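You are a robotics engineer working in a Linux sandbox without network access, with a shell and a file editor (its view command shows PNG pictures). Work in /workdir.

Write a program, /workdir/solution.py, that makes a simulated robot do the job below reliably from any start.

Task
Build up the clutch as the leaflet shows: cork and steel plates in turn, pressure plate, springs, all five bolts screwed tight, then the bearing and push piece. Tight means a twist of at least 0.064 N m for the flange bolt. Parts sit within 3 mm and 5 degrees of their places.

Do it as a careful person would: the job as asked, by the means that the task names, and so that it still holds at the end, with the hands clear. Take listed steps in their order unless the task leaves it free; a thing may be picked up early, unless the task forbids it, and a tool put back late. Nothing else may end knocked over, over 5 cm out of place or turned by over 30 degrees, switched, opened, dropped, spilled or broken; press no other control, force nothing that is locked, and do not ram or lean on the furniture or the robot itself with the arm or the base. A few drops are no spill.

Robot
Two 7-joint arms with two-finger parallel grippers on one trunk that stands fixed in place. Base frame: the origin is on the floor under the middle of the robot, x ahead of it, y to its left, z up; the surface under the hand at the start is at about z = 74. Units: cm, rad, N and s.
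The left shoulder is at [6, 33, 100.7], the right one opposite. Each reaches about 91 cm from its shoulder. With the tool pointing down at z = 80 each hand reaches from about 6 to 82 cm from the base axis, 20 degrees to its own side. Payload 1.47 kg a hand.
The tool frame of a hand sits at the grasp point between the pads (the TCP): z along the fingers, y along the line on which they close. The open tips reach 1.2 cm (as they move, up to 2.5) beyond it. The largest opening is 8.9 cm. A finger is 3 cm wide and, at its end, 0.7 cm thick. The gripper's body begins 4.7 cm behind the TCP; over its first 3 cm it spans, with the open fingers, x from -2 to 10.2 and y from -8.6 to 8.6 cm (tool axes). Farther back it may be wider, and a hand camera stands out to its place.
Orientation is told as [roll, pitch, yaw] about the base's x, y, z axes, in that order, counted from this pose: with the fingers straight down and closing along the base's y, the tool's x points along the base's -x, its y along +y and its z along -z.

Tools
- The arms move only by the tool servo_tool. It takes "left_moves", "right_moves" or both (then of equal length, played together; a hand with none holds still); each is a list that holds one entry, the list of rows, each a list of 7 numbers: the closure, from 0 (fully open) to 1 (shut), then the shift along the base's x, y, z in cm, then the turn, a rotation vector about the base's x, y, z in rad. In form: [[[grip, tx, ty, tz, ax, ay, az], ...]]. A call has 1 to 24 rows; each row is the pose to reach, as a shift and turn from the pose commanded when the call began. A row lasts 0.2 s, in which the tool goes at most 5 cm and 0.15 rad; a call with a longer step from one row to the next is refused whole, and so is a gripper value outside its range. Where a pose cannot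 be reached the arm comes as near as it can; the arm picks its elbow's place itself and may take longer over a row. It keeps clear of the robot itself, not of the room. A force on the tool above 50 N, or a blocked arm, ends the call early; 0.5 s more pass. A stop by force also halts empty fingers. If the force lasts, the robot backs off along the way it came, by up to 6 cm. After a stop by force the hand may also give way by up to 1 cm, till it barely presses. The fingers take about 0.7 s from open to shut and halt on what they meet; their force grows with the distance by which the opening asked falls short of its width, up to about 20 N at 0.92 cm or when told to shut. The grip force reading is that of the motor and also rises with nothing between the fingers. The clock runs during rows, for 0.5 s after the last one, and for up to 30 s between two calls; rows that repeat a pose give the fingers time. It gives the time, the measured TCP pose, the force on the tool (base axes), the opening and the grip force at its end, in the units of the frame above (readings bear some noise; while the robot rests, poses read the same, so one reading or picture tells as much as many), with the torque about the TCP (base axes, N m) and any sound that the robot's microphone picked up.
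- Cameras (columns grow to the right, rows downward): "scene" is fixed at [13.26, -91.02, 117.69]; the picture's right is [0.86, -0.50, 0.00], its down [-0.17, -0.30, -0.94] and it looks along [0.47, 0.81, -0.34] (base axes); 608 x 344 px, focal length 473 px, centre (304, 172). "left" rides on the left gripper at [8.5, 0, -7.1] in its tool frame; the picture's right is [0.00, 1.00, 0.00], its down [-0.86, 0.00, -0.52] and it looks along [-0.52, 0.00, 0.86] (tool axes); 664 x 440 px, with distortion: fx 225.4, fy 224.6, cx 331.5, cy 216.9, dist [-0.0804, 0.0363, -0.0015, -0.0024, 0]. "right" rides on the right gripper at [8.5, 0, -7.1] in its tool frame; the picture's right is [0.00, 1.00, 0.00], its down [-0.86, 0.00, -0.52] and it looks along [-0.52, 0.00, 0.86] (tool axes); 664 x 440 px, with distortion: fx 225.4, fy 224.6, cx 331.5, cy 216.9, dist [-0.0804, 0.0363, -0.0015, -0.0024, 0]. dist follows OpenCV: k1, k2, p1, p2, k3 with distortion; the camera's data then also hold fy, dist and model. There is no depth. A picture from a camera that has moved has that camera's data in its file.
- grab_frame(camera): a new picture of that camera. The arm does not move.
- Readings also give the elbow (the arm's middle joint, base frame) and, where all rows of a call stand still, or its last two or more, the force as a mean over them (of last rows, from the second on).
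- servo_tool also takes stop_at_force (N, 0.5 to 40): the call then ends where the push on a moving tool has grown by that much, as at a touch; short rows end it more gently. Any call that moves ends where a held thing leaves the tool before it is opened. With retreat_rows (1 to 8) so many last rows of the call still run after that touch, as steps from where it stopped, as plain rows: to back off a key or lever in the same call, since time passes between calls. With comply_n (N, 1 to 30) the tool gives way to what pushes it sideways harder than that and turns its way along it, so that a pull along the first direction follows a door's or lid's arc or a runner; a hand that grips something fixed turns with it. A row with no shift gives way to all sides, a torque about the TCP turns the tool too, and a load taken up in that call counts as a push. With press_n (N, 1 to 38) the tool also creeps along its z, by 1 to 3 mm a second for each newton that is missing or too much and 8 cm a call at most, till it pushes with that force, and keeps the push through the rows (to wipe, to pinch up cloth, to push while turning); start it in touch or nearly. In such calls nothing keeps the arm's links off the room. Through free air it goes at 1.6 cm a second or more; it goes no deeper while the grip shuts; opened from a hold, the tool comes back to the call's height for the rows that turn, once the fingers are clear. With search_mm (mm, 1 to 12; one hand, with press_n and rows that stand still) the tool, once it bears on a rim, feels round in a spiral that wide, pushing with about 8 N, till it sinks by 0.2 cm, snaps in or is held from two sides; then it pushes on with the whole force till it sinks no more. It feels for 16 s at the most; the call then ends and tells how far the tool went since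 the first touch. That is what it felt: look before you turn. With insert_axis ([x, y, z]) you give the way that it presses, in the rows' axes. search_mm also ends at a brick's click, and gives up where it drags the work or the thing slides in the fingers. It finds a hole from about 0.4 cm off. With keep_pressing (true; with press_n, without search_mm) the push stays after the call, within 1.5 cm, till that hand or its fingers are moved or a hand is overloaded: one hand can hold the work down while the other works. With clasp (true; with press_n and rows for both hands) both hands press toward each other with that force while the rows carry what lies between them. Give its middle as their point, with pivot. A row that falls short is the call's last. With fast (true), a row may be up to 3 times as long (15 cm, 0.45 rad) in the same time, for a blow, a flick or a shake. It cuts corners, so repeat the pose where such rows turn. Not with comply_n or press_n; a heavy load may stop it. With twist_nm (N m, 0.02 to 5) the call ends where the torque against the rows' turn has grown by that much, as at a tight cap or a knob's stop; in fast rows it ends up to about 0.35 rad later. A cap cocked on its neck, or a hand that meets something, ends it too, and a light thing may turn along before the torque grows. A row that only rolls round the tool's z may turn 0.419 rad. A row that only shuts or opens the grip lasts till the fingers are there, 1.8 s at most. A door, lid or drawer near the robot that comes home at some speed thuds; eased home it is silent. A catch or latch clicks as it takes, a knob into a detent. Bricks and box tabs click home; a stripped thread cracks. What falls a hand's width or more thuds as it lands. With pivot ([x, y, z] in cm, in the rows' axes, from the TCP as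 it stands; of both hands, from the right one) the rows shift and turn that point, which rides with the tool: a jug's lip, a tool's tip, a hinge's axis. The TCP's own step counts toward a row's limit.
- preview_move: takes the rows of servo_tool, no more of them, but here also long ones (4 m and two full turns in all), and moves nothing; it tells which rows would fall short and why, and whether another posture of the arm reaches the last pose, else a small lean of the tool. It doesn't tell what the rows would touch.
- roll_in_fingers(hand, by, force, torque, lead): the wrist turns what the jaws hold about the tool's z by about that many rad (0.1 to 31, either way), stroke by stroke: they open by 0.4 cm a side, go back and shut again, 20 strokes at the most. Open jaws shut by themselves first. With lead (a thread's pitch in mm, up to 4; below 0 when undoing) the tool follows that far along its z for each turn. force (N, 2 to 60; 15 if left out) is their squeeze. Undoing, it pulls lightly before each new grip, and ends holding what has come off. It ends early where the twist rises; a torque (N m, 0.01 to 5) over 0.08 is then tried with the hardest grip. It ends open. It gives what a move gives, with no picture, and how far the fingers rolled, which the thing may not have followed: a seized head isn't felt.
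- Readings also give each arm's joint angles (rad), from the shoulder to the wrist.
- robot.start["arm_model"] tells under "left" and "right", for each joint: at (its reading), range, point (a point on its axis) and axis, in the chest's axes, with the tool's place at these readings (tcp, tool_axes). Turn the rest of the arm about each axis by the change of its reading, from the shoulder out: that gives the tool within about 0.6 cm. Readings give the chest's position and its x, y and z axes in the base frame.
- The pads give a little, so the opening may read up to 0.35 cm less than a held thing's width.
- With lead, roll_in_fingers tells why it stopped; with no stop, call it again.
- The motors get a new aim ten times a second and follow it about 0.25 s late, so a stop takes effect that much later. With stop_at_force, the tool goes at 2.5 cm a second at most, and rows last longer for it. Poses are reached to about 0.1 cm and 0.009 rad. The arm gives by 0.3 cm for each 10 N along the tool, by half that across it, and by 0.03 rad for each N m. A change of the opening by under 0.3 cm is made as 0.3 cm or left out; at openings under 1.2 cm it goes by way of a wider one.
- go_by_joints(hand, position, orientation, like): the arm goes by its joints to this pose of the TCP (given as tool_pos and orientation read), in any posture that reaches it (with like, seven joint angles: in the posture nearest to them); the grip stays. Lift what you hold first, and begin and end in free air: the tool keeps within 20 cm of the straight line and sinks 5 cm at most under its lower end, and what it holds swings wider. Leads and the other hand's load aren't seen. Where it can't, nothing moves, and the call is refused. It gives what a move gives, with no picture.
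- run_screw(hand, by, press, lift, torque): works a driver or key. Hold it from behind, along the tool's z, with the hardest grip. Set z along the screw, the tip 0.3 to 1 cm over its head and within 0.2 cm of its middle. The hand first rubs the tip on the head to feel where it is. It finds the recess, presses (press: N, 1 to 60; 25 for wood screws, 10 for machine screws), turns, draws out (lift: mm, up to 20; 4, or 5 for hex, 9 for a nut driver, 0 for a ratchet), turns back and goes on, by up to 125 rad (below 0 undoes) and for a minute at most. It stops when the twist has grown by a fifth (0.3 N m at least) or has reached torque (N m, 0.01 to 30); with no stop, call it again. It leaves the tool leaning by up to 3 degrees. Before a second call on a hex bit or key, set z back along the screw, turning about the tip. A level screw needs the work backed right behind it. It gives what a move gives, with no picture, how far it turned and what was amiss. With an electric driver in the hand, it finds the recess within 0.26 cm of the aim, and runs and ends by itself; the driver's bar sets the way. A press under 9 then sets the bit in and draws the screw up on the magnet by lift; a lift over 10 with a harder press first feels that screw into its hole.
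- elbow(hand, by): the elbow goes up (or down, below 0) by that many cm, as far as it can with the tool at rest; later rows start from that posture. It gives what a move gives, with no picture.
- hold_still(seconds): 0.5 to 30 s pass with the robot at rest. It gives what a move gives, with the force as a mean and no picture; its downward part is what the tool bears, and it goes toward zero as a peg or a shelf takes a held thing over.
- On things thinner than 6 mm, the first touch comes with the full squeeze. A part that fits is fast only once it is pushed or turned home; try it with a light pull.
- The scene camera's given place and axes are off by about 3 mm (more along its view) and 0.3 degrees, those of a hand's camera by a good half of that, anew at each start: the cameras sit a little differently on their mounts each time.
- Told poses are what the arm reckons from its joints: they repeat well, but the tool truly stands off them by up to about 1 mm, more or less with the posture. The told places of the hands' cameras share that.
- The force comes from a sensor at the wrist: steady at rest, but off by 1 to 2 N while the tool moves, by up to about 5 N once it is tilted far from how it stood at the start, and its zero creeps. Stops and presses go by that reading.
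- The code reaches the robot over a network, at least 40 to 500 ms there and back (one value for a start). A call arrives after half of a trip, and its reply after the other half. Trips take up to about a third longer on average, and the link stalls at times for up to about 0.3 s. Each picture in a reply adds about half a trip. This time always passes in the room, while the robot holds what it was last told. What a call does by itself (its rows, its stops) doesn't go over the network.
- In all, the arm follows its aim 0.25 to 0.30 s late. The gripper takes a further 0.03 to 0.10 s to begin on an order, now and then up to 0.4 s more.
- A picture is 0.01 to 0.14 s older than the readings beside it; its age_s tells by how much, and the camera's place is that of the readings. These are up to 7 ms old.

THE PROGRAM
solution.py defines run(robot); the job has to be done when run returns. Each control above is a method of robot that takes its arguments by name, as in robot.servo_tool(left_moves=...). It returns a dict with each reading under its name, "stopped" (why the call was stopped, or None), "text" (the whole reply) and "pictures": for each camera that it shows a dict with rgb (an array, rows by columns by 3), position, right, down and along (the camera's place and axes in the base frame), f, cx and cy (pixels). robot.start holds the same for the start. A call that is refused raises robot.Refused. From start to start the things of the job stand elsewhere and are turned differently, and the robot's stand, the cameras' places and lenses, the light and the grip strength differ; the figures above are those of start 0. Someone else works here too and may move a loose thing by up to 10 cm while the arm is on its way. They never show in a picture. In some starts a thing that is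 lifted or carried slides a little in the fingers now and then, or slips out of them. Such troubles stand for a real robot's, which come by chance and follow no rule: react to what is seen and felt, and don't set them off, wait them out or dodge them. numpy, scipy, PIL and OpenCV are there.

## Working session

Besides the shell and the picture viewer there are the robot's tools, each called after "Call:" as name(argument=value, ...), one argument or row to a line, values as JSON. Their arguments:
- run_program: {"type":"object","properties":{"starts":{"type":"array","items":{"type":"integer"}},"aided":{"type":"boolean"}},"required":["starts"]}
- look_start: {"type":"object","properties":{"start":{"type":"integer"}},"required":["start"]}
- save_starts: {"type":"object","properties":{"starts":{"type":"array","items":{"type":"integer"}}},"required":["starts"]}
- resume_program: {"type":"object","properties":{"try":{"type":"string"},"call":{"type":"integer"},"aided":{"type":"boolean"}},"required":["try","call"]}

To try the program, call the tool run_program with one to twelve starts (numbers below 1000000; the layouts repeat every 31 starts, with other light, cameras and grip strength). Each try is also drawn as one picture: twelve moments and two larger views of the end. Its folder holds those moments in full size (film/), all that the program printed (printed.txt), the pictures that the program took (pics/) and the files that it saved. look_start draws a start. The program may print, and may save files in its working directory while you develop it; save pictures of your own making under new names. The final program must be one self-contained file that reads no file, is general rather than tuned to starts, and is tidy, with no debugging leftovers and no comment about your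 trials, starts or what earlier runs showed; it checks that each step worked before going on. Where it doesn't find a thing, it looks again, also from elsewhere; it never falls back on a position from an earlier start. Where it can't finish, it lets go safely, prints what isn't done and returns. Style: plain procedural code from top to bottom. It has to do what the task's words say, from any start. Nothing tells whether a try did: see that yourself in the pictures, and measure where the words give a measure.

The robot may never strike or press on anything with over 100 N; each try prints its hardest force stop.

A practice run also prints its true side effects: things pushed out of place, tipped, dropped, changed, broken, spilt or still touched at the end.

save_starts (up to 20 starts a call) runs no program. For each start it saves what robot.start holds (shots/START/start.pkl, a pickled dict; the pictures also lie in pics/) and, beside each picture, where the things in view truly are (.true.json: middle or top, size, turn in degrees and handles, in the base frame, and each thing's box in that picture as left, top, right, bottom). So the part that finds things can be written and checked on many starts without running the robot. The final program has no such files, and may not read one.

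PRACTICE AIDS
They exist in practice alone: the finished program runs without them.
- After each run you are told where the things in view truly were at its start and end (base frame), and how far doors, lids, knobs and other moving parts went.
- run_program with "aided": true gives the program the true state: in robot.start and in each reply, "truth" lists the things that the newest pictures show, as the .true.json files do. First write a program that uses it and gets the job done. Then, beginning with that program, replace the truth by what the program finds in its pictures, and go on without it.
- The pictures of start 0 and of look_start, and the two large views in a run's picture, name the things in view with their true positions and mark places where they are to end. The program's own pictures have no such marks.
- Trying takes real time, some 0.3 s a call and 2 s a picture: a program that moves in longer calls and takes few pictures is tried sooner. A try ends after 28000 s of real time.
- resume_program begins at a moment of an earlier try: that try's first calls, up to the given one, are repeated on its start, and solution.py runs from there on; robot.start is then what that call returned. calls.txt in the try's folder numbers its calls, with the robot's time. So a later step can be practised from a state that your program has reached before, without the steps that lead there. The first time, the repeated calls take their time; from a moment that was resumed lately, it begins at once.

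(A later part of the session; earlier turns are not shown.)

```bash
cd /workdir/dev; cat c_find.py
```

```text
# ---------------------------------------------------------------- the things and their shapes

BENCH = 74.
BASE_TOP, WOOD_TOP, RACK_FLOOR = 74.8, 75.4, 74.5
WALL_TOP, PLATE_TOP, POST_TOP = 80.7, 80.9, 82.57
POST_CIRCLE = 2.85

# Coaxial cylinders (radius, from, to) about a thing's middle; its axis points up once it is fitted.
SHAPES = {'cork': [(6.45, -.15, .15)], 'steel': [(5.85, -.1, .1)], 'plate': [(5.8, -1.6, .2), (1.6, .2, 1.6)],
          'spring': [(.78, -1.6, 1.6)], 'bolt': [(.66, .1, 1.1), (.9, -.1, .1), (.28, -1.1, -.1)],
          'bearing': [(1.3, -.5, .5)], 'push piece': [(.8, 0, 1.2), (.48, -1.2, 0)],
          'basket': [(7.35, 1, 3.8), (6.55, 3.8, 6.75)], 'post': [(.5, -2, .08)], 'base screw': [(.7, 0, .6)]}
RINGS = ('cork', 'steel')
SMALL = ('spring', 'bearing', 'bolt', 'push piece')
HEADED = ('bolt', 'push piece')
CUES = {'spring': ['blue'], 'bearing': ['seal', 'metal'], 'bolt': ['metal'], 'push piece': ['metal']}
LYING_TILT = {'spring': PI / 2, 'bearing': PI / 2, 'bolt': 1.885, 'push piece': PI / 2}
REPEATS = {'cork': 8, 'steel': 12, 'plate': 5}
BORE = {'cork': 4.7, 'steel': 4.35}
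WALL = {'cork': (4.73, 5.89), 'steel': (4.68, 5.8)}


def thing(kind, centre, axis=UP, yaw=0.):
    return Record(kind=kind, centre=np.array(centre, float), axis=unit(np.array(axis, float)), yaw=yaw, fit=1., rivals={})


def attitude(part):
    """A thing's axes: x toward a tab, tooth or hole, z along its axis."""
    return turn_onto(UP, part.axis) @ turn_z(part.yaw)


def circle(radius, count, z=0.):
    return polar(np.arange(count) * 2 * PI / count, radius) + UP * z


def hulls(part, grow=0.):
    """Convex pieces that make up a thing, each as points."""
    if part.kind in RINGS:
        outer, low, high = SHAPES[part.kind][0]
        rims = np.stack([circle(r, 24, z) for r in (BORE[part.kind] - grow, outer + grow) for z in (low, high)], 1)
        pieces = np.concatenate([rims, np.roll(rims, 1, 0)], 1)
    else:
        pieces = np.array([np.r_[circle(r + grow, 20, low - grow), circle(r + grow, 20, high + grow)]
                           for r, low, high in SHAPES[part.kind]])
    return pieces @ attitude(part).T + part.centre


def painted(view, parts, grow=0.):
    mask = np.zeros(view.free.shape, np.uint8)
    for part in parts:
        for piece in hulls(part, grow):
            paint_hull(view, mask, piece)
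    return mask


def fixtures():
    """The basket with all that is fitted to it."""
    basket = world.basket
    screws = circle(9.9, 4, BASE_TOP - BENCH) @ turn_z(basket.yaw + PI / 4).T + basket.centre
    return [basket] + [thing('base screw', p) for p in screws] + [thing('post', p) for p in posts()] + world.fitted


def posts(centre=None):
    basket = world.basket
    return circle(POST_CIRCLE, 5) @ turn_z(basket.yaw).T + level(basket.centre if centre is None else centre) + UP * POST_TOP


# ---------------------------------------------------------------- maps of the bench from several pictures

CELL, MAP_CORNER, MAP_CELLS = .25, np.array([17., -76.]), (332, 592)


def map_points(z):
    return np.dstack([MAP_CORNER + CELL * np.dstack(np.indices(MAP_CELLS)), np.full(MAP_CELLS, z)])


def cell_of(points):
    index = np.round((points[..., :2] - MAP_CORNER) / CELL).astype(int)
    return index[..., 0].clip(0, MAP_CELLS[0] - 1), index[..., 1].clip(0, MAP_CELLS[1] - 1)


def bench_map(views, images, masks, points):
    """The mean of one image per view over points, near views counting most, and the number of views behind it."""
    total, weight, count = np.zeros(points.shape[:2]), 1e-9, np.zeros(points.shape[:2])
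    for view, image, mask in zip(views, images, masks):
        pixels = project(view, points)
        distance = norm(points - view.origin)
        seen = (sample(mask, pixels) > .5) & (distance < 1.75 * (view.origin[2] - BENCH))
        total, weight, count = total + seen * sample(image, pixels) / 255 / distance ** 2, weight + seen / distance ** 2, count + seen
    return (total / weight).astype(np.float32), count


def band_mean(image, inner, outer):
    reach = int(outer / CELL) + 1
    radius = np.hypot(*np.mgrid[-reach:reach + 1, -reach:reach + 1]) * CELL
    kernel = ((radius >= inner) & (radius <= outer)).astype(np.float32)
    return cv2.filter2D(image, -1, kernel / kernel.sum())


def peaks(score, points, least, apart, most):
    score, found = score.copy(), []
    while len(found) < most and score.max() > least:
        best = np.unravel_index(score.argmax(), score.shape)
        found.append((float(score[best]), points[best]))
        score[norm(level(points - points[best])) < apart] = 0
    return found


def find_basket(views):
    """The basket by its square red base, or None."""
    points = map_points(BASE_TOP)
    red, mat = (bench_map(views, [v.share[name] for v in views], [v.free for v in views], points)[0] for name in ('red', 'mat'))
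    offsets = np.dstack(np.mgrid[-11:11.1:CELL, -11:11.1:CELL])
    best = (0, None)
    for yaw in np.arange(-PI / 4, PI / 4, PI / 36):
        square = abs(offsets @ turn_z(yaw)[:2, :2]).max(2)
        inside, around = (square < 8.5) & (norm(offsets) > 7.5), (square > 8.5) & (square < 10)
        score = cv2.filter2D(red - mat, -1, inside / inside.sum()) - cv2.filter2D(red, -1, around / around.sum())
        for value, p in peaks(score, points, .15, 10, 1):
            best = max(best, (value, thing('basket', level(p) + UP * BENCH, yaw=yaw)), key=lambda b: b[0])
    return best[1]


def bore_contrast(view, places):
    """How much each place looks like a post's top: a light rim round a dark bore."""
    light = np.log(view.rgb.mean(2, dtype=np.float32) + 15)
    rim, bore = (sample(light, project(view, places[..., None, :] + circle(r, 10))) for r in (.38, .19))
    seen = sample(view.free, project(view, places[..., None, :] + circle(.5, 4))).min(-1)
    return np.tanh(rim - bore).mean(-1) * seen


def sight_posts(view, reach, which=range(5)):
    """Where one picture shows the tops of the posts: their numbers and places."""
    places = posts()[list(which)]
    for half, together in ((reach, True), (.1, False)):
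        steps = np.linspace(-half, half, 2 * int(max(half / .06, 8)) + 1)
        shifts = np.stack([*np.meshgrid(steps, steps), np.zeros((len(steps),) * 2)], -1).reshape(-1, 3)
        score = bore_contrast(view, places[:, None] + shifts)
        places = places + shifts[score.sum(0).argmax() if together else score.argmax(1)]
    clear = score.max(1) > .15
    return np.array(which)[clear], places[clear]


def calibrate(hand, views):
    """Finds the basket exactly, and with it how this hand's camera sits on its mount."""
    start, yaw = world.basket.centre.copy(), world.basket.yaw
    sightings = [(view, *sight_posts(view, 1.2)) for view in views]
    sightings = [(view, numbers, project(view, places)) for view, numbers, places in sightings if len(numbers) > 3]
    if len(sightings) < 2:
        return False

    def misfit(x):
        world.basket.centre, world.basket.yaw = start + [*x[6:8], 0], yaw + x[8]
        errors = [x[:3] / [.12, .12, .25], x[3:6] / .003]
        for view, numbers, pixels in sightings:
            aim(view, x[:6])
            errors.append((project(view, posts()[numbers]) - pixels).ravel() / .3)
        return np.concatenate(errors)

    result = least_squares(misfit, np.zeros(9), loss='soft_l1', x_scale=[1, 1, 1, .03, .03, .03, 1, 1, .1])
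    good = np.median(abs(misfit(result.x))) < 1.5
    log('calibrate', hand, result.x[:3], result.x[3:6] * 57.3, world.basket.centre, world.basket.yaw * 57.3, np.median(abs(misfit(result.x))), len(sightings))  #D
    if good:
        world.correction[hand] = result.x[:6]
    else:
        world.basket.centre, world.basket.yaw = start, yaw
    return good


# ---------------------------------------------------------------- rings and pressure plate, by their edges

def outline(kind):
    """Points on a flat thing's edges, their outward directions, and their heights where they face the camera."""
    count = REPEATS[kind]
    if kind == 'plate':
        rim, hole = circle(1, 60), circle(1, 14)
        holes = (circle(POST_CIRCLE, count, .2)[:, None] + .82 * hole).reshape(-1, 3)
        points = np.r_[5.8 * rim + .2 * UP, 1.6 * rim[::3] + 1.6 * UP, holes]
        return points, np.r_[rim, rim[::3], -np.tile(hole, (count, 1))], np.r_[np.full(80, np.nan), holes[:, 2]]
    bore, outside_radius = WALL[kind]
    root, end, half = (outside_radius, 6.42, .55) if kind == 'cork' else (bore, 4.32, .35)
    rim = circle(1, 96)
    plain = abs(wrap(heading(rim), 2 * PI / count)) * root > half + .15
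    outer, inner = rim[plain | (root < 5)], rim[plain | (root > 5)]
    tab = np.array([[end, -.4 * half, 0], [end, .4 * half, 0]]
                   + [[root + f * (end - root), sign * half, 0] for sign in (-1, 1) for f in (.4, .55, .7)])
    outward = np.array([[np.sign(end - root), 0, 0]] * 2 + [[0, sign, 0] for sign in (-1, 1) for _ in range(3)])
    turns = [turn_z(2 * PI * k / count).T for k in range(count)]
    points = np.vstack([outside_radius * outer, bore * inner, *(tab @ R for R in turns)])
    _, low, high = SHAPES[kind][0]
    return points + high * UP, np.vstack([outer, -inner, *(outward @ R for R in turns)]), np.full(len(points), low)


def trace_edges(view, mask, kind, centre, R, reach):
    """The picture's edges near those of a flat thing: model points, pixels, directions across, and weights."""
    points, outward, facing_height = outline(kind)
    facing = (unit(view.origin - points @ R.T - centre) * (outward @ R.T)).sum(1) > 0
    points[facing, 2] = facing_height[facing]
    points, outward = points[np.isfinite(points[:, 2])], outward[np.isfinite(points[:, 2])]
    pixels = project(view, points @ R.T + centre)
    along = unit(project(view, (points + .02 * np.cross(UP, outward)) @ R.T + centre) - pixels)
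    across = along[:, ::-1] * [1, -1]
    steps = np.arange(-reach - 2, reach + 2.01, .25)
    line = pixels[:, None] + steps[:, None] * across[:, None]
    profile = sum(sample(view.rgb, line + k * along[:, None]) for k in (-.8, 0, .8)) / 3
    slope = 4 * norm(gaussian_filter1d(profile, 2.4, axis=1, order=1))
    crest = (slope >= np.roll(slope, 1, 1)) & (slope > np.roll(slope, -1, 1)) & (abs(steps) <= reach)
    score = crest * np.sqrt(slope) * np.exp(-.5 * (steps / reach) ** 2)
    best = score.argmax(1).clip(1, len(steps) - 2)
    before, at, after = (slope[np.arange(len(best)), best + k] for k in (-1, 0, 1))
    offset = steps[best] + .25 * np.clip(.5 * (before - after) / np.minimum(before - 2 * at + after, -1e-6), -1, 1)
    seen = sample(mask, line).min(1) > .5
    weight = np.minimum(at / 6, 1) * (score.max(1) > 0)
    return points[seen], (pixels + offset[:, None] * across)[seen], across[seen], weight[seen]


def strongest(views, masks, kind, centres, turns):
    """Of many poses of a flat thing, the number of the one whose outline falls on the strongest edges."""
    points, outward, _ = outline(kind)
    total, count = 0, 10
    for view, mask in zip(views, masks):
        inner, outer = (project(view, (points + side * outward) @ np.swapaxes(turns, -1, -2) + centres[..., None, :]) for side in (-.14, .14))
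        seen = sample(mask, inner) * sample(mask, outer)
        total = total + (seen * np.minimum(norm(sample(view.rgb, inner) - sample(view.rgb, outer)), 40) ** .5).sum(1)
        count = count + seen.sum(1)
    return np.argmax(total / count)


def search_flat(views, masks, part, reach):
    """Shifts and turns a flat thing to where it roughly fits."""
    centres = part.centre + np.dstack([*np.mgrid[-1:1:15j, -1:1:15j], np.zeros((15, 15))]).reshape(-1, 3) * reach
    part.centre = centres[strongest(views, masks, part.kind, centres, attitude(part))]
    yaws = part.yaw + np.arange(-15, 15) / 15 * PI / REPEATS[part.kind]
    part.yaw = yaws[strongest(views, masks, part.kind, part.centre, turn_onto(UP, part.axis) @ [turn_z(yaw) for yaw in yaws])]


def set_attitude(part, R):
    part.axis, part.yaw = R[:, 2], 0.
    part.yaw = heading(attitude(part).T @ R[:, 0])


def fit_flat(views, part, others=()):
    """Moves a ring or the plate onto the edges that the pictures show; its fit is the share of them found."""
    masks = [view.free * (1 - painted(view, others, .15)) for view in views]
    search_flat(views, masks, part, .8)
    for reach in (4, 3, 2, 1.5):
        if reach > 2:
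            search_flat(views, masks, part, .2)
        centre, R = part.centre, attitude(part)
        edges = [(view, *trace_edges(view, mask, part.kind, centre, R, reach)) for view, mask in zip(views, masks)]
        if sum(len(edge[4]) for edge in edges) < 40:
            part.fit = 0.
            return part
        weight = np.concatenate([edge[4] for edge in edges])

        def distances(x):
            return np.concatenate([((project(view, points @ (turn(x[3:]) @ R).T + centre + x[:3]) - pixels) * across).sum(1)
                                   for view, points, pixels, across, _ in edges])

        x = least_squares(lambda x: np.r_[weight * distances(x), x[:3], 8 * x[3:]], np.zeros(6), loss='cauchy',
                          f_scale=reach / 4, x_scale=[1, 1, 1, .2, .2, .2], max_nfev=12).x
        part.centre = centre + x[:3]
        set_attitude(part, turn(x[3:]) @ R)
        part.fit = float(np.mean((abs(distances(x)) < .8) & (weight > .3)))
    return part


def views_of(views, point, most, screens=()):
    """The nearest of the views that show a place."""
    shown = [view for view in views if sample(view.free * (1 - painted(view, screens)), project(view, point + circle(1., 8))).mean() > .55]
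    shown.sort(key=lambda view: norm(view.origin - point))
    return [view for view in shown[:most] if norm(view.origin - point) < 1.7 * norm(shown[0].origin - point)]


def find_flat(views):
    """The loose rings and the pressure plate."""
    points = map_points(WOOD_TOP + .1)
    masks = [view.free * (1 - painted(view, fixtures())) for view in views]
    mat, grey, wood = (bench_map(views, [v.share[name] for v in views], masks, points)[0] for name in ('mat', 'grey', 'wood'))
    grey_band, grey_inside, grey_outside = (band_mean(grey, *band) for band in ((4.9, 5.7), (2, 4.1), (6.4, 7.2)))
    scores = {'steel': grey_band - grey_inside - grey_outside,
              'plate': np.minimum(grey_band, grey_inside) - 2 * grey_outside,
              'cork': band_mean(wood, 4.9, 5.7) + np.minimum(grey_band, .3) - 1.5 * band_mean(mat, 4.9, 5.7)
              - 1 + np.minimum(band_mean(mat, 3.7, 4.4) + band_mean(mat, 6.5, 7.2), .8)}
    found = []
    for value, kind, centre in sorted(((value, kind, centre) for kind, score in scores.items()
                                       for value, centre in peaks(score, points, .3, 4, 6)), key=lambda c: -c[0]):
        if all(norm(centre - other.centre) > 4 for other in found) and norm(level(centre - world.basket.centre)) > 8:
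            part = fit_flat(views_of(views, centre, 3), thing(kind, centre), fixtures())
            if part.fit + value > 1.05 and part.fit > .55 and abs(part.centre[1] - world.basket.centre[1]) < 62:
< truncated lines 293-431 >
...ler if part.kind != 'spring'], .15))
    cups, springs = np.zeros_like(clear), painted(view, taller, .25)
    for points in (np.r_[circle(1.8, 20, .2), circle(1.8, 20, 1.7)], *(circle(POST_CIRCLE, 5, .2)[:, None] + circle(1.05, 12))):
        paint_hull(view, cups, points @ attitude(plate).T + plate.centre)
    plain = clear * painted(view, [plate], -.15) * (1 - cups) * (1 - springs) > 0
    if plain.sum() < 200:
        return 0, 0 * clear
    red, _, blue = np.log(cv2.split(cv2.GaussianBlur(view.rgb.astype(np.float32), (0, 0), 1) + 4))
    warm, dark = (excess(image, plain, int(3.5 * per_cm)) for image in (red - blue, -blue))
    odd = np.maximum((warm - .028 - .035 * cups) / .03 * (warm < .35), plain * (dark - .55) / .2).clip(0, 1)
    odd = cv2.morphologyEx(np.uint8(255 * odd) * clear, cv2.MORPH_OPEN, disc(.22 * per_cm))
    return odd, clear * (plain | (odd > 100) | (warm > -.1) & (springs == 0))


def metal_in(view):
    """How much each pixel looks like bare or blackened metal."""
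    base, board = np.zeros_like(view.free), np.zeros_like(view.free)
    paint_hull(view, base, corners((-8.8, 8.8, -8.8, 8.8, 0, BASE_TOP - BENCH)) @ turn_z(world.basket.yaw).T + world.basket.centre)
    for points in world.boards:
        paint_hull(view, board, points)
    mat, wood, red = (cv2.dilate(view.share[name], disc(2)) for name in ('mat', 'wood', 'red'))
    seams = np.maximum(np.minimum(mat * (1 - board), np.maximum(wood, red * base)), np.minimum(wood, red * base))
    metal = cv2.add(view.share['grey'], cv2.add(view.share['red'] * (1 - base), view.share['mat'] * board))
    return cv2.morphologyEx(cv2.subtract(metal, seams), cv2.MORPH_OPEN, disc(1))


def evidence(view, cue, others, target):
    """How much each pixel near a target looks like a spring, a bearing's seal or metal, and the pixels that can tell."""
    per_cm = view.told['f'] / max((target - view.origin) @ view.axes[:, 2], 9)
    if cue != 'metal':
        alike = 'spring' if cue == 'blue' else 'bearing'
        screens = [part for part in others if part.kind == alike or (
            part.kind not in SMALL + RINGS and (part.centre[2] if part.kind == 'plate' else top_of(part)) > target[2])]
        mask = view.free * (1 - painted(view, screens, .12))
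        if cue == 'blue':
            return cv2.morphologyEx(view.share['blue'], cv2.MORPH_CLOSE, disc(3)), mask
        seal = cv2.morphologyEx(view.crimson, cv2.MORPH_TOPHAT, disc(.33 * per_cm + .8))
        return np.uint8(255 * np.clip((seal - 4.) / np.maximum(.55 * cv2.dilate(seal, disc(2)), 16), 0, 1)), mask
    metal, mask = metal_in(view), view.free * (1 - painted(view, [part for part in others if part.kind != 'cork'], .12))
    corks = painted(view, [part for part in others if part.kind == 'cork'], .12)
    mask *= (1 - broad(metal * mask * (1 - corks) > 128, 1.9 * per_cm)) * (1 - corks * (1 - broad(metal > 128, .55 * per_cm)))
    for plate in others:
        if plate.kind == 'plate' and plate.centre[2] < target[2]:
            odd, clear = unlike_plate(view, plate, others, per_cm)
            metal, mask = np.where(clear, odd, metal), mask | clear
    return metal, mask


def plain_behind(points, rays):
    """Whether rays through these points end on the bench, rather than on the leaflet or beyond the edge."""
    return world.bench[cell_of(points + rays * (BENCH - points[..., 2:]) / np.minimum(rays[..., 2:], -.1))]


def rays_round(views, part, others):
    """For each view and cue, a bundle of rays through the space round a part with what they see; and the rays' spacing."""
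    reach = .9 + max(np.hypot(r, max(-low, high)) for r, low, high in SHAPES[part.kind])
    grid = np.dstack(np.mgrid[-1:1:35j, -1:1:35j]).reshape(-1, 2) * reach
    grid, bundles = grid[norm(grid) <= reach], []
    for view, cue in product(views, CUES[part.kind]):
        points = part.centre + grid @ frame(view.axes[:, 0], part.centre - view.origin)[:, :2].T
        values, clear = (sample(image, project(view, points)) for image in evidence(view, cue, others, part.centre))
        rays = unit(points - view.origin).astype(np.float32)
        telling = (clear > .5) & (plain_behind(points, rays) | (cue != 'metal'))
        bundles.append(Record(cue=cue, origin=view.origin, rays=rays[telling], seen=values[telling] / 255))
    return bundles, reach / 17


def outside(shape, centres, axes, bundle):
    """How far each ray passes outside of what a shape shows of the bundle's cue, for many poses at once."""
    if bundle.cue != 'seal':
        return off_silhouette(shape, centres, axes, bundle.origin, bundle.rays)
    facing = (unit(bundle.origin - centres) * axes).sum(1, keepdims=True)
    off_seal = off_silhouette([(.87, 0, 0)], centres + .5 * np.sign(facing) * axes, axes, bundle.origin, bundle.rays)
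    return abs(off_seal) - .3 * np.minimum(abs(facing), .7) + np.maximum(.3 - abs(facing), 0)


def off_silhouette(shape, centres, axes, origin, rays):
    offset, axes = (centres - origin).astype(np.float32), axes.astype(np.float32)
    cos, depth = axes @ rays.T, offset @ rays.T
    sin = np.sqrt(np.maximum(1 - cos * cos, 1e-4))
    along = (cos * depth - (offset * axes).sum(1)[:, None]) / sin
    across = np.maximum((offset * offset).sum(1)[:, None] - depth * depth - along * along, 1e-6)
    squash, distance = np.maximum(cos * cos, .01), np.inf
    for radius, low, high in shape:
        beyond = abs(along - sin * (low + high) / 2) - sin * (high - low) / 2
        ends = np.maximum(beyond, 0) ** 2 / squash
        size = np.sqrt(ends + across)
        edge = (size - radius) * size / np.sqrt(ends / squash + across)
        distance = np.minimum(distance, np.maximum(edge, beyond - radius * np.sqrt(squash)))
    return distance


def lowest(shape, centres, axes):
    sin = norm(axes[..., :2])
    return centres[..., 2] + np.min([end * axes[..., 2] - r * sin for r, low, high in shape for end in (low, high)], 0)


def match_silhouettes(bundles, spacing, shape, centre, axes, prior):
    """Gauss-Newton steps from several axes at once. Returns the best one's cost, centre, axis, overlap and area in sight."""
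    seen = np.concatenate([bundle.seen for bundle in bundles])

    def distances(centres, axes):
        return np.hstack([outside(shape, centres, axes, bundle) for bundle in bundles])

    def misfit(sizes, axes, softness):
        cover = .5 - .5 * np.tanh((distances(sizes[:, :3], axes) - sizes[:, 3:]) / (2 * softness))
        return np.hstack([(cover - seen) * spacing * 8, prior(sizes[:, :3], axes), 8 * sizes[:, 3:]])

    sizes, nudge = np.tile([*centre, 0], (len(axes), 1)), np.vstack([np.zeros(6), .02 * np.eye(6)])
    for softness, keep in zip((.2, .2, .15, .12, .1, .08, .06, .06, .06, .06), (16, 12, 8, 5, 4, 3, 2, 2, 1, 1)):
        across = np.array([frame([.6, .7, .4], axis)[:, :2].T for axis in axes])
        errors = misfit((sizes[:, None] + nudge[:, :4]).reshape(-1, 4),
                        unit(axes[:, None] + nudge[:, 4:] @ across).reshape(-1, 3), softness).reshape(len(axes), 7, -1)
        slopes, costs = (errors[:, 1:] - errors[:, :1]) / .02, (errors[:, 0] ** 2).sum(1)
        steps = np.linalg.solve(slopes @ slopes.transpose(0, 2, 1) + 2 * np.eye(6), -slopes @ errors[:, 0, :, None])[..., 0]
        steps, best = steps.clip(-.4, .4), np.argsort(costs)[:keep]
        sizes, axes = (sizes + steps[:, :4])[best], unit(axes + (steps[:, None, 4:] @ across)[:, 0])[best]
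    return costs.min(), sizes[0, :3], axes[0], *overlap(bundles, spacing, shape, sizes[0, :3], axes[0], sizes[0, 3].clip(-.12, .12))


def overlap(bundles, spacing, shape, centre, axis, grow=0.):
    """The share that a shape's silhouettes and what is seen there have in common, and the area of them that is in sight."""
    common, union, area = 0, .3 / spacing ** 2, 0
    for bundle in bundles:
        distance = outside(shape, centre[None], axis[None], bundle)[0] - grow
        common, area = common + bundle.seen[distance < 0].sum(), area + np.sum(distance < 0) * spacing ** 2
        union += np.maximum(distance < 0, bundle.seen)[distance < (.3 if bundle.cue == 'seal' else 1)].sum()
    return float(common / union), area


def on_basket(part, within=7.3):
    return norm(level(part.centre - world.basket.centre)) < within


def socketed(part):
    """Whether a bolt or the push piece stands in a hole of the holder."""
    return part.kind in HEADED and part.axis[2] > .99 and part.centre[2] < world.ground[cell_of(part.centre)] + .6


def fit_small(views, part, others):
    """Moves a loose small part onto its silhouettes, preferring the attitudes in which it would rest."""
    bundles, spacing = rays_round(views, part, others)
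    shape, start = SHAPES[part.kind], part.centre
    around = heights(others)[cell_of(start + np.array([circle(r, 16) for r in (0, .4, .8, 1.2, 1.6, 2.)]))]
    floor, may_lean = around[:4].min(), np.ptp(around) > .15
    standing, lying = UP[None], polar(np.arange(8) * PI / 4)
    tilts = [(None, np.vstack([part.axis, unit(lying), unit(lying[::2] + UP), unit(lying[::2] - UP)])), (0., standing)]
    tilts += [(LYING_TILT[part.kind], lying)] + [(PI, -standing)] * (part.kind in HEADED)
    results = []
    for tilt, axes in tilts:
        in_hole = tilt == 0 and part.kind in HEADED and np.median(around[:3]) > WOOD_TOP - .1
        shown = shape[:-1] if in_hole else shape

        def prior(centres, axes):
            lean = 0 * axes if tilt is None else axes - unit(level(axes)) * np.sin(tilt) - UP * np.cos(tilt)
            sunk = np.minimum(lowest(shown, centres, axes) - floor + .05, 0)
            return np.hstack([.7 * (centres - start), 30 * lean, 12 * sunk[:, None]])

        cost, *found = match_silhouettes(bundles, spacing, shown, start, axes, prior)
        results.append((cost if tilt is not None else cost * 1.3 + 2 if may_lean else cost * 2 + 5, *found))
    world.results = results  #D
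    _, part.centre, part.axis, part.fit, area = min(results, key=lambda result: result[0])
    afloat = lowest(shape, part.centre, part.axis) - min(around.max(), 99 if on_basket(part) else WOOD_TOP + .4)
    part.fit -= .3 * max(afloat - .4, 0) + .15 * max(3 - area, 0)
    if part.kind == 'bearing':
        seal, _ = overlap([bundle for bundle in bundles if bundle.cue == 'seal'], spacing, shape, part.centre, part.axis)
        part.fit += np.interp(seal, [0, .2, .45, .7], [-.35, 0, 0, .1])
    if part.kind not in HEADED and part.axis[2] < 0:
        part.axis = -part.axis
    if part.axis[2] > .997:
        resting = np.array([np.median(around[:2]), around[:3].max()]) - [[shape[-1][1]], [shape[-2 % len(shape)][1]]]
        miss = min((resting - part.centre[2]).ravel(), key=abs)
        part.centre, part.axis = part.centre + UP * miss * (abs(miss) < .5), UP
    return part


def blobs(views, cue, others, points, most):
    """Places where the views agree on a small patch with a cue."""
    images, masks = zip(*(evidence(view, cue, others, points.mean((0, 1)) + 2 * UP) for view in views))
    if cue == 'seal':
        images = [cv2.morphologyEx(image, cv2.MORPH_CLOSE, disc(.8 * view.told['f'] / (view.origin - points[0, 0])[2])) for view, image in zip(views, images)]
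    score, where = np.zeros(points.shape[:2], np.float32), points.copy()
    for height in (.7, 1.4, 2.1, 2.8):
        share, count = bench_map(views, images, masks, points + UP * height)
        middle = band_mean(share, 0, .7) / np.maximum(band_mean(np.float32(count > 0), 0, .7), .6)
        layer = (middle - .7 * band_mean(share, 2, 2.8)) * np.minimum(.6 + .2 * count, 1) + .001 * height
        where[layer > score] = (points + UP * height)[layer > score]
        score = np.maximum(score, layer)
    return peaks(score * world.bench[cell_of(points)], where, .15 if cue == 'seal' else .4, 1.6, most)


def darkness(views, part):
    """How much of a part's head is dark, as most views show it."""
    spots = [part.centre + .45 * part.axis + circle(.3, 12) @ frame(view.axes[:, 0], part.centre - view.origin).T for view in views]
    return float(np.median([sample(view.share['dark'], project(view, p)).mean() / 255 for view, p in zip(views, spots)]))


def identify(views, centre, kinds, others):
    """The small part of one of these kinds that best explains a patch."""
    parts = [fit_small(views, thing(kind, centre), others) for kind in kinds]
    for part in parts:
        part.rivals, dark = dict(zip(kinds, parts)), darkness(views, part)
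        part.fit -= .25 * max({'bolt': dark - .5, 'push piece': .7 - dark}.get(part.kind, 0), 0)
    return max(parts, key=lambda part: part.fit)


def points_round(place):
    """The map's points near a place: at the fitted plate's height if the place is up there, else at the bench's."""
    x, y = cell_of(place)
    return map_points(PLATE_TOP if place[2] > WALL_TOP else BENCH)[max(x - 26, 0):x + 27, max(y - 26, 0):y + 27]


def find_small(views, others, points):
    """The loose small parts over some points of the bench or of the fitted plate."""
    found, screens = [], [world.basket] * int(points[0, 0, 2] < WALL_TOP)
    for cue, most in (('blue', 8), ('seal', 6), ('metal', 12)):
        for _, centre in blobs(views, cue, others + found, points, most):
            settled = any(part.kind == 'bearing' and part.fit > .6 for part in others + found)
            kinds = [kind for kind in SMALL if cue in CUES[kind] and not (kind == 'bearing' and settled)]
            near = views_of(views, centre, 4, screens)
            if kinds and near and all(norm(centre - other.centre) > 1.2 for other in found):
                part = identify(near, centre, kinds, others + found)
                apart = all(norm(part.centre - other.centre) > 1.1 for other in found)
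                if part.fit > .45 and apart and not (on_basket(part, 6.6) and part.centre[2] < WALL_TOP):
                    found.append(part)
    return found


def tries(place, kind=None):
    """How often picking something up, or a part of this kind, has come to nothing here."""
    return sum(norm(level(place - other)) < 2 and kind in (None, taken_for) for taken_for, other in world.tried_at)


def sort_out(parts, weed=False):
    """Names the small parts to match those that the job still needs. Doubtful ones beyond these can be weeded out."""
    needed = [kind for kind in world.to_fit if kind in SMALL]
    scores = np.full((len(parts), len(needed)), -9.)
    for (row, part), (column, kind) in product(enumerate(parts), enumerate(needed)):
        if kind in part.rivals and part.rivals[kind].fit > .35:
            scores[row, column] = part.rivals[kind].fit - .08 * tries(part.centre, kind)
    named = {row: parts[row].rivals[needed[column]] for row, column in zip(*linear_sum_assignment(-scores)) if scores[row, column] > -9}
    return [named.get(row, part) for row, part in enumerate(parts)
            if row in named or not weed or part.kind not in SMALL or (part.fit > .66 and not tries(part.centre))]
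```

```bash
cd /workdir/dev; sed -n 290,435p c_find.py
```

```text
        if all(norm(centre - other.centre) > 4 for other in found) and norm(level(centre - world.basket.centre)) > 8:
            part = fit_flat(views_of(views, centre, 3), thing(kind, centre), fixtures())
            if part.fit + value > 1.05 and part.fit > .55 and abs(part.centre[1] - world.basket.centre[1]) < 62:
                found.append(part)
    return found


def resting_poses(kind, terrain):
    """For a grid of places on the bench, the middle and the axis that a flat thing would have if it came to rest there."""
    axes = np.vstack([UP, *(circle(np.sin(tilt), 16, np.cos(tilt)) for tilt in (.07, .14, .22, .31, .41, .52, .64, .78))])
    underside = np.r_[circle(5.7, 32, -.5), circle(3.4, 16, -1.6)] if kind == 'plate' else circle(5.3, 48, SHAPES[kind][0][1])
    padded, (rows, columns) = np.pad(terrain, 30, mode='edge'), terrain.shape
    levels = []
    for axis in axes:
        points = underside @ turn_onto(UP, axis).T
        cells = np.round(points[:, :2] / CELL).astype(int) + 30
        levels.append(np.max([padded[i:i + rows:2, j:j + columns:2] - np.float32(z) for (i, j), z in zip(cells, points[:, 2])], 0))
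    return map_points(0)[::2, ::2] + UP * np.min(levels, 0)[..., None], axes[np.argmin(levels, 0)]


def find_fallen(views, kind, known):
    """A ring or the plate that lies anyhow, on other things or on the basket, or None."""
    centres, axes = resting_poses(kind, heights(fixtures() + known))
    x = unit(np.cross([0, 1, 0], axes))
    spokes = x[..., None, :] * circle(1, 24)[:, :1] + np.cross(axes, x)[..., None, :] * circle(1, 24)[:, 1:2]
    total, count = np.zeros(centres.shape[:2]), np.zeros(centres.shape[:2]) + 12
    for view in views:
        near = norm(centres - view.origin) < 1.5 * (view.origin[2] - BENCH)
        inner, wall, outer = (project(view, centres[near, None] + radius * spokes[near]) for radius in (4., 5.3, 6.5))
        contrast = [norm(sample(view.rgb, wall) - sample(view.rgb, side)) for side in ((outer,) if kind == 'plate' else (inner, outer))]
        colour = sample(view.share['grey'], wall) + (kind == 'cork') * sample(view.share['wood'], wall)
        seen = sample(view.free * (1 - painted(view, known)), wall)
        total[near] += (seen * colour / 255 * np.minimum(np.min(contrast, 0) / 25 + .2, 1)).sum(1)
        count[near] += sample(view.free, wall).sum(1)
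    seeds = peaks(total / count * (centres[..., 2] < POST_TOP + 3), centres, .2, 1.6, 8)
    seeds = [thing(kind, p, axes[tuple(k // 2 for k in cell_of(p))]) for _, p in seeds] + [thing(kind, world.basket.centre + UP * 6.7)]
    found = [fit_flat(views_of(views, seed.centre, 3), seed) for seed in seeds]
    found = [part for part in found if part.fit > .6 and all(norm(part.centre - other.centre) > 1.5 for other in known)]
    return max(found, key=lambda part: part.fit, default=None)


# ---------------------------------------------------------------- heights over the bench

def find_rack(views, ring, flat):
    """The middle and the direction of the rack where a ring lies or lay, or None."""
    masks = [view.free * (1 - painted(view, flat + fixtures(), .3)) for view in views]
    offsets = np.dstack([*np.mgrid[-6:6.01:.15, -6:6.01:.15], np.zeros((81, 81))])
    wood, count = bench_map(views, [v.share['wood'] for v in views], masks, level(ring.centre) + UP * (WOOD_TOP - .3) + offsets)
    seen = (count > 0) & (norm(offsets) < 7.2)
    if not .3 * seen.sum() < wood[seen].sum() < .8 * seen.sum():
        return None
    angles, shifts = np.arange(0, PI, PI / 120), np.arange(-1.5, 1.51, .1)
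    sideways = offsets[seen] @ polar(angles + PI / 2).T
    score = np.array([(wood[seen] - .5) @ (abs(sideways - shift) < 3.25) for shift in shifts])
    shift, angle = np.unravel_index(score.argmax(), score.shape)
    return Record(centre=level(ring.centre) + polar(angles[angle] + PI / 2, shifts[shift]), yaw=angles[angle])


def raise_to(heights, part, grow=0.):
    for piece in hulls(part, grow):
        low, high = cell_of(piece.min(0) - CELL), cell_of(piece.max(0) + CELL)
        patch = heights[low[0]:high[0] + 1, low[1]:high[1] + 1]
        mask = np.zeros(patch.shape, np.uint8)
        cells = (piece[:, 1::-1] - MAP_CORNER[::-1]) / CELL - low[::-1]
        cv2.fillConvexPoly(mask, cv2.convexHull(np.round(cells * 8).astype(np.int32)), 1, shift=3)
        np.maximum(patch, mask * np.float32(piece[:, 2].max() - grow), out=patch)


def heights(parts):
    """The ground's heights with these things on it."""
    result = world.ground.copy()
    for part in parts:
        raise_to(result, part)
    return result


def disc(radius):
    return cv2.getStructuringElement(cv2.MORPH_ELLIPSE, (2 * int(radius) + 1,) * 2)


def opened(mask, size):
    return cv2.morphologyEx(mask.astype(np.uint8), cv2.MORPH_OPEN, disc(size / CELL / 2)) > 0


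def closed(mask, size):
    return ~opened(~mask, size)


def map_ground(views, flat):
    """The heights of all that stays on the bench: wood, racks, the basket's base, and tall things like the leaflet."""
    points = map_points(BENCH)
    masks = [view.free * (1 - painted(view, flat + fixtures(), .2)) for view in views]
    wood = bench_map(views, [v.share['wood'] for v in views], masks, map_points(WOOD_TOP - .2))[0] > .5
    shares, counts = zip(*(bench_map([view], [view.share['mat']], [view.free], points) for view in views))
    world.mat = mat = (np.max(shares, 0) > .6) | world.mat & (np.sum(counts, 0) < 2)
    boards = opened(closed(wood, 3), 9)
    ground = np.where(opened(wood, .5) | boards, WOOD_TOP, BENCH).astype(np.float32)
    outlines = cv2.findContours(cv2.erode((boards & ~closed(mat, 1)).astype(np.uint8), disc(.75 / CELL)), cv2.RETR_EXTERNAL, cv2.CHAIN_APPROX_NONE)[0]
    world.boards = [map_points(WOOD_TOP)[line[:, 0, 1], line[:, 0, 0]] for line in outlines if cv2.contourArea(line) * CELL ** 2 > 100]
    for rack in world.racks:
        along, across = np.moveaxis(abs((points - rack.centre) @ turn_z(rack.yaw))[..., :2], -1, 0)
        ground[(along < 7.5) & (across < 3.25)] = WOOD_TOP
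        ground[(along < 8.5) & (across < 2.3) & (ground > BENCH)] = RACK_FLOOR
    ground[abs((points - world.basket.centre) @ turn_z(world.basket.yaw)).max(2) < 8.55] = BASE_TOP
    known = ground.copy()
    for part in flat:
        raise_to(known, part, 1.)
    strange = closed(opened(~mat & (known == BENCH), 3), 14) & ~mat & (np.cumsum(opened(mat, 3), 0) > 0)
    depth = np.cumsum(strange, 0)
    depth -= np.maximum.accumulate(depth * ~strange, 0)
    world.ground = np.where(strange, BENCH + np.minimum(1 + 2.4 * CELL * depth, 24), ground).astype(np.float32)
    world.free_mat = mat & (ground == BENCH)
    world.bench = cv2.erode((closed(opened(mat, 1) | (known > BENCH), 6) & ~strange).astype(np.uint8), disc(.75 / CELL)) > 0


# ---------------------------------------------------------------- small parts, by their silhouettes

def broad(mask, radius):
    """The part of a mask that discs of this radius fit into, and a little more."""
    core = cv2.distanceTransform(np.uint8(mask), cv2.DIST_L2, 5) > radius
    return np.uint8(cv2.distanceTransform(np.uint8(~core), cv2.DIST_L2, 5) < 1.25 * radius + 1)


def top_of(part):
    return hulls(part)[..., 2].max()


def excess(image, plain, radius):
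    """By how much an image exceeds the level of the plain pixels round about."""
    weight = np.float32(plain)
    for _ in range(3):
        blurred = [cv2.blur(cv2.blur(x, (radius, radius)), (radius, radius)) for x in (weight * image, weight)]
        above = image - (blurred[0] + .01 * np.median(image[plain])) / (blurred[1] + .01)
        weight = np.float32(plain & (above < np.percentile(above[plain], 80)))
    return above


def unlike_plate(view, plate, others, per_cm):
    """How much warmer or darker than the pressure plate each pixel over it is, and the pixels that can tell."""
    taller = [part for part in others if part.kind in SMALL and top_of(part) > plate.centre[2] + 1]
    clear = painted(view, [plate] + [part for part in others if part.kind == 'post'], .5 * on_basket(plate) - .15)
    clear *= view.free * (1 - painted(view, [part for part in taller if part.kind != 'spring'], .15))
    cups, springs = np.zeros_like(clear), painted(view, taller, .25)
    for points in (np.r_[circle(1.8, 20, .2), circle(1.8, 20, 1.7)], *(circle(POST_CIRCLE, 5, .2)[:, None] + circle(1.05, 12))):
        paint_hull(view, cups, points @ attitude(plate).T + plate.centre)
    plain = clear * painted(view, [plate], -.15) * (1 - cups) * (1 - springs) > 0
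```

```bash
cd /workdir/dev; cat t61.py; cat a_motion.py b_views.py
```

```text
from dv import *
import sys, multiprocessing as mp
cv2.setNumThreads(1)
CASES=[('026_start78',17,'bolt',(0.1,-4.8,81.7),263),('026_start80',18,'bearing',(-4.6,-1.4,81.4),230),('026_start85',19,'push piece',(-2.3,5.5,81.5),413),('026_start86',16,'bolt',(-.2,-.2,82),197),
       ('025_start69',13,'bolt',(-2.9,-4.3,82),202),('025_start75',14,'bolt',(-1.5,-1,82.5),204),('026_start85',16,'bolt',(-1.9,-4.5,81.8),166),('023_start32',17,'bolt',(99,0,0),199),('023_start43',17,'bolt',(99,0,0),128)]
def pairs(run,first):
    meta=pickle.load(open(f'/workdir/runs/{run}/meta.pkl','rb'))
    return [n for n in range(first,len(meta)) if meta[n-3]['name']=='survey_views' and meta[n-2]['name']=='look_round' and meta[n-1]['name']=='look_round' and norm(level(meta[n-1]['pose'][0]-world.basket.centre))<12]
def one(case):
    run,step,kind,t,first=case; view=replay(run,step); world.parts=[]; mid=level(world.basket.centre)+UP*PLATE_TOP; out=[]
    ns=pairs(run,first)[:2 if (run,step)==('026_start85',16) else 6]; many=len(sys.argv)>1
    for k,n in enumerate(ns):
        V=[view(n-1),view(n)]+([view(ns[k-1]-1),view(ns[k-1])] if many else [])
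        F=[p.rivals[kind] for p in find_small(V,obstacles(),points_round(mid)) if kind in p.rivals]
        F=sorted([p for p in F if on_basket(p)],key=lambda p:-p.fit)
        out.append(' '.join('%s%.1f/t%d/f%.2f'%('e' if norm(p.centre-level(mid)-t)<2 else 'X',min(norm(p.centre-level(mid)-t),9),np.degrees(np.arccos(p.axis[2])),p.fit) for p in F[:2]) or '-')
    return '%s %s: '%(run,kind)+' | '.join(out)
if __name__=='__main__':
    with mp.Pool(2) as pool:
        for l in pool.imap(one,CASES): print(l)
import pickle, sys, zlib  #D
from functools import lru_cache
from itertools import combinations, product
from types import SimpleNamespace as Record

import cv2
import numpy as np
from scipy.ndimage import gaussian_filter1d
from scipy.optimize import least_squares, linear_sum_assignment
from scipy.spatial.transform import Rotation

# Lengths are in cm, angles in rad, forces in N.
PI = np.pi
UP = np.array([0., 0., 1.])
POINTING_DOWN = np.diag([-1., 1., -1.])
SIDE = {'left': 1, 'right': -1}
OTHER = {'left': 'right', 'right': 'left'}
WIDEST = 8.88
CAMERA_AT = np.array([8.5, 0., -7.1])
CAMERA_LOOKS = np.array([-.52, 0., .854])

world = Record()
LIMIT, CRASHES = 3600, [0]  #D
def log(*a):  #D
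    open('log.txt', 'a').write('%.0f ' % world.readings.get('time', 0) + ' '.join(str(np.round(x, 2).tolist()) if isinstance(x, (np.ndarray, float)) else str(x) for x in a) + '\n')  #D


class Setback(Exception):
    """A step has not worked out; the job looks again and has another go."""


# ---------------------------------------------------------------- geometry

def norm(v):
    return np.linalg.norm(v, axis=-1)


def unit(v):
    return v / np.maximum(norm(v), 1e-9)[..., None]


def turn(vector):
    return cv2.Rodrigues(np.asarray(vector, float))[0]


def turn_z(angle):
    return turn(UP * angle)


def turn_vector(R):
    return Rotation.from_matrix(R).as_rotvec()


def angle_between(R, Q):
    return np.arccos(np.clip(((R * Q).sum() - 1) / 2, -1, 1))


def turn_onto(a, b):
    """The shortest turn that takes direction a to direction b."""
    across = np.cross(a, b)
    return turn(unit(across) * np.arctan2(norm(across), a @ b) if norm(across) > 1e-9 else [PI * (a @ b < 0), 0, 0])


def polar(angle, radius=1.):
    return np.stack([radius * np.cos(angle), radius * np.sin(angle), 0. * angle], -1)


def heading(v):
    return np.arctan2(v[..., 1], v[..., 0])


def wrap(angle, period=2 * PI):
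    return (angle + period / 2) % period - period / 2


def level(v):
    return v * [1, 1, 0]


def frame(x, z):
    """Axes (as columns) with the given z and with x as near to the given one as can be."""
    z = unit(np.asarray(z, float))
    y = unit(np.cross(z, x))
    return np.stack([np.cross(y, z), y, z], -1)


# ---------------------------------------------------------------- arms

def call(control, **arguments):
    reply = getattr(world.robot, control)(**arguments)
    world.readings.update(reply)
    if reply.get('stopped'): log('   stopped:', reply['stopped'][:100])  #D
    if 'heard' in reply['text']: log('   HEARD', [l for l in reply['text'].split('\n') if 'heard' in l])  #D
    return reply


def pose(hand):
    angles = world.readings[hand + '_orientation']
    return world.readings[hand + '_tool_pos'] - world.offset[hand], Rotation.from_euler('xyz', angles).as_matrix() @ POINTING_DOWN


def gap(hand):
    return world.readings[hand + '_finger_gap']


def closure_for(opening):
    return float(np.clip(1 - opening / WIDEST, 0, 1))


def joints(hand):
    return np.array(world.readings[hand + '_joint angles'])


def tip_reach(opening):
    """How far the finger tips stand beyond the TCP."""
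    return np.interp(opening, [0, 1.8, 3.6, 5.3, 7, 8.9], [2.48, 2.54, 2.48, 2.28, 1.9, 1.26])


def shoulder(hand):
    return np.array(world.arms[hand]['point'][0]) + world.chest


def straight_down(hand, place):
    """Tool axes that point down, with the camera on the side away from the shoulder."""
    return turn_z(heading(place - shoulder(hand)) + PI) @ POINTING_DOWN


def forward_kinematics(hand, q):
    arm = world.arms[hand]
    R, shift, points, axes = np.eye(3), world.chest, [], []
    for point, axis, angle in zip(arm['point'], arm['axis'], q - arm['at']):
        points.append(R @ point + shift)
        axes.append(R @ axis)
        step = turn(axes[-1] * angle)
        R, shift = step @ R, step @ (shift - points[-1]) + points[-1]
    return R @ arm['tcp'] + shift, R @ np.transpose(arm['tool_axes']), np.array(points), np.array(axes)


def posture(hand, p, R):
    """Elbow-up joint angles for a tool pose, or None where the arm does not reach it with ease."""
    if norm(p - 20 * R[:, 2] - shoulder(hand)) > 73:
        return None
    q = np.array([-SIDE[hand] * heading(p - shoulder(hand)), .4, 0, 1.6, 0, 1.2, 0])
    _, Q, _, axes = forward_kinematics(hand, q)
    rest = Q.T @ R
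    q[6] = np.arctan2(rest[1, 0] - rest[0, 1], rest[0, 0] + rest[1, 1]) * np.sign(axes[6] @ Q[:, 2])
    share = np.array([1, 1, .1, 1, 1, 1, 1])
    for _ in range(30):
        x, Q, points, axes = forward_kinematics(hand, q)
        error = np.r_[(p - x) / 30, turn_vector(R @ Q.T)]
        if norm(error) < 1e-3:
            low, high = np.transpose(world.arms[hand]['range'])
            margin = np.array([.1, .1, .1, .6, .1, .1, .3])
            return q if (q > low + margin).all() and (q < high - np.minimum(margin, .3)).all() else None
        J = np.vstack([np.cross(axes, x - points).T / 30, axes.T]) * share
        step = J.T @ np.linalg.solve(J @ J.T + 1e-4 * np.eye(6), error) * share
        q = q + step * min(1, .4 / max(abs(step).max(), 1e-9))
        q[6] = wrap(q[6])
    return None


def follow(hand, poses, **options):
    """Plays a list of tool poses, one a row or more if it is far, in as few calls as the limits allow."""
    longest = 3 if options.get('fast') else 1
    while True:
        (p0, R0), rows = pose(hand), []
        p, R = p0, R0
        while poses and len(rows) < 24 and angle_between(R, R0) < 2.6:
            shift, swing = poses[0][0] - p, turn_vector(poses[0][1] @ R.T)
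            count = np.ceil(max(norm(shift) / 4.8, norm(swing) / .135, 1e-6) / longest)
            p, R, poses = p + shift / count, turn(swing / count) @ R, poses[int(count == 1):]
            rows.append([world.closure[hand], *map(float, p - p0), *map(float, turn_vector(R @ R0.T))])
        reply = call('servo_tool', **{hand + '_moves': [rows]}, **options)
        if reply['stopped'] or not poses or norm(pose(hand)[0] - p) > 3 or angle_between(pose(hand)[1], R) > .3:
            return reply


def move(hand, p=None, R=None, opening=None, step=4., rest=0, **options):
    """A straight move of the tool, with the fingers going to an opening on the way."""
    p0, R0 = pose(hand)
    shift = np.zeros(3) if p is None else p - p0
    swing = np.zeros(3) if R is None else turn_vector(R @ R0.T)
    if opening is not None:
        world.closure[hand] = closure_for(opening)
    count = int(max(1, np.ceil(norm(shift) / step), np.ceil(norm(swing) / .13)))
    shares = [*np.linspace(0, 1, count + 1)[1:], *[1.] * rest]
    return follow(hand, [(p0 + s * shift, turn(s * swing) @ R0) for s in shares], **options)


def settle(hand, p, R, within=.05):
    """Works off what the arm has left of a move."""
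    for _ in range(4):
        p0, R0 = pose(hand)
        swing = turn_vector(R @ R0.T)
        if norm(p - p0) < within and norm(swing) < .008:
            break
        gain = 1 if norm(p - p0) > .3 else .65
        move(hand, p0 + gain * (p - p0), turn(gain * swing) @ R0)


def go_by_joints(hand, p, R):
    angles = Rotation.from_matrix(R @ POINTING_DOWN).as_euler('xyz')
    q = posture(hand, p, R)
    try:
        call('go_by_joints', hand=hand, position=p.tolist(), orientation=angles.tolist(),
             like=(joints(hand) if q is None else q).tolist())
    except world.robot.Refused:
        log('   REFUSED go_by_joints', hand, p)  #D
        return False
    return True


def swing_path(hand, p, R, pace):
    """Tool poses on a straight line to p, turning as the joints would, so that the wrist does not wind up."""
    (p0, R0), q0, q1 = pose(hand), joints(hand), posture(hand, p, R)
    if q1 is None:
        raise Setback('a place is out of reach')
    shares = np.linspace(0, 1, 25)
    turns = [R0, *(forward_kinematics(hand, q0 + s * (q1 - q0))[1] for s in shares[1:-1]), R]
    if angle_between(R0, R) < .5 and abs(q1[6] - q0[6]) < 2:
        turns = [turn(s * turn_vector(R @ R0.T)) @ R0 for s in shares]
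    steps = [turn_vector(b @ a.T) for a, b in zip(turns, turns[1:])]
    count = int(np.ceil(max(norm(p - p0) / 3.3, 24 * norm(np.array(steps)).max() / .115) / pace)) + 1
    path = []
    for s in np.linspace(0, 1, count + 1)[1:]:
        s = (s + s * s * (3 - 2 * s)) / 2
        k = min(int(24 * s), 23)
        path.append((p0 + s * (p - p0), turn((24 * s - k) * steps[k]) @ turns[k]))
    return path


# ---------------------------------------------------------------- pictures

# Each material's log(R/G) and log(B/G) against the bench mat's, and their spreads.
MATERIALS = {'mat': (0, 0, .065, .065), 'grey': (.29, .1, .085, .11), 'blue': (-.15, .6, .17, .16),
             'wood': (.56, -.24, .12, .09), 'red': (1., .08, .22, .13)}

# The hand as boxes in tool axes: x from and to, y from and to, z from and to.
# A finger's y counts from its pad and its z from its tip.
FINGER_BOXES = [(-1.5, 1.5, 0, .7, -4.7, 0), (-.95, .95, .7, 1.35, -4.7, -1.3), (-1., 1., 0, 2.6, -6.5, -3.6)]


def corners(box):
    return np.array([[x, y, z] for x in box[:2] for y in box[2:4] for z in box[4:]], float)


def on_finger(points, sign, opening):
    return (points + [0, opening / 2, tip_reach(opening)]) * [1, sign, 1]


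def aim(view, correction):
    """Places a view's camera: where it is told to be, plus a shift and a turn in its own axes."""
    told = np.array([view.told[axis] for axis in ('right', 'down', 'along')]).T
    view.origin = view.told['position'] - world.offset[view.hand] + told @ correction[:3]
    view.axes = told @ turn(correction[3:])


def project(view, points):
    local = (points - view.origin) @ view.axes
    x, y = (local[..., k] / np.maximum(local[..., 2], .5) for k in (0, 1))
    k1, k2, p1, p2, k3 = view.told['dist']
    r = np.minimum(x * x + y * y, 4)
    gain = 1 + r * (k1 + r * (k2 + r * k3))
    u = view.told['f'] * (x * gain + 2 * p1 * x * y + p2 * (r + 2 * x * x)) + view.told['cx']
    v = view.told['fy'] * (y * gain + p1 * (r + 2 * y * y) + 2 * p2 * x * y) + view.told['cy']
    return np.stack([u, np.where(local[..., 2] > .5, v, -999)], -1)


def sample(image, pixels):
    """The image's values at the pixels; zero outside of it."""
    grid = pixels.reshape(-1, pixels.shape[-2], 2).astype(np.float32)
    values = cv2.remap(image, grid, None, cv2.INTER_LINEAR)
    return values.reshape(*pixels.shape[:-1], *image.shape[2:]).astype(np.float32)


def paint_hull(view, mask, points):
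    pixels = project(view, points[(points - view.origin) @ view.axes[:, 2] > .5]).clip(-20000, 20000)
    if len(pixels):
        cv2.fillConvexPoly(mask, cv2.convexHull(np.round(pixels * 8).astype(np.int32)), 1, shift=3)


def make_view(hand, picture, tool, opening):
    """A picture with its camera, the pixels that the hand leaves free, and each material's share of every pixel."""
    view = Record(hand=hand, rgb=picture['rgb'], told={k: v for k, v in picture.items() if k != 'rgb'}, tool=tool)
    aim(view, world.correction[hand])
    hidden = np.zeros(view.rgb.shape[:2], np.uint8)
    hidden[364:] = 1
    for box in FINGER_BOXES:
        for sign in (-1, 1):
            paint_hull(view, hidden, on_finger(corners(box), sign, opening) @ tool[1].T + tool[0])
    view.free = 1 - cv2.dilate(hidden, np.ones((5, 5), np.uint8))
    rgb = cv2.GaussianBlur(view.rgb.astype(np.float32), (0, 0), .8) + 4
    red, blue, light = np.log(rgb[..., 0] / rgb[..., 1]), np.log(rgb[..., 2] / rgb[..., 1]), rgb.mean(2)
    greenish = (red < -.15) & (blue < .08) & (view.free > 0)
    if greenish.sum() > 3000:
        world.mat_colour[hand] = [np.median(x[greenish]) for x in (red, blue, light)]
    red0, blue0, light0 = world.mat_colour[hand]
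    noise = (1.5 / light) ** 2
    odds = {name: np.exp(-.5 * np.minimum((red - red0 - a) ** 2 / (sa * sa + noise) + (blue - blue0 - b) ** 2 / (sb * sb + noise), 80))
            for name, (a, b, sa, sb) in MATERIALS.items()}
    total = sum(odds.values())
    view.share = {name: (255 * odd / total).astype(np.uint8) for name, odd in odds.items()}
    view.share['dark'] = (cv2.add(view.share['grey'], view.share['mat']) * np.clip(3 - 2 * light / light0, 0, 1)).astype(np.uint8)
    r, g, b = np.moveaxis(rgb / np.exp([red0 + MATERIALS['grey'][0], 0, blue0 + MATERIALS['grey'][1]], dtype=np.float32), -1, 0)
    view.crimson = (255 * np.clip(np.minimum(r - g, r - 2 * g + b) / (r + g + 30), 0, 1)).astype(np.uint8)
    return view
```

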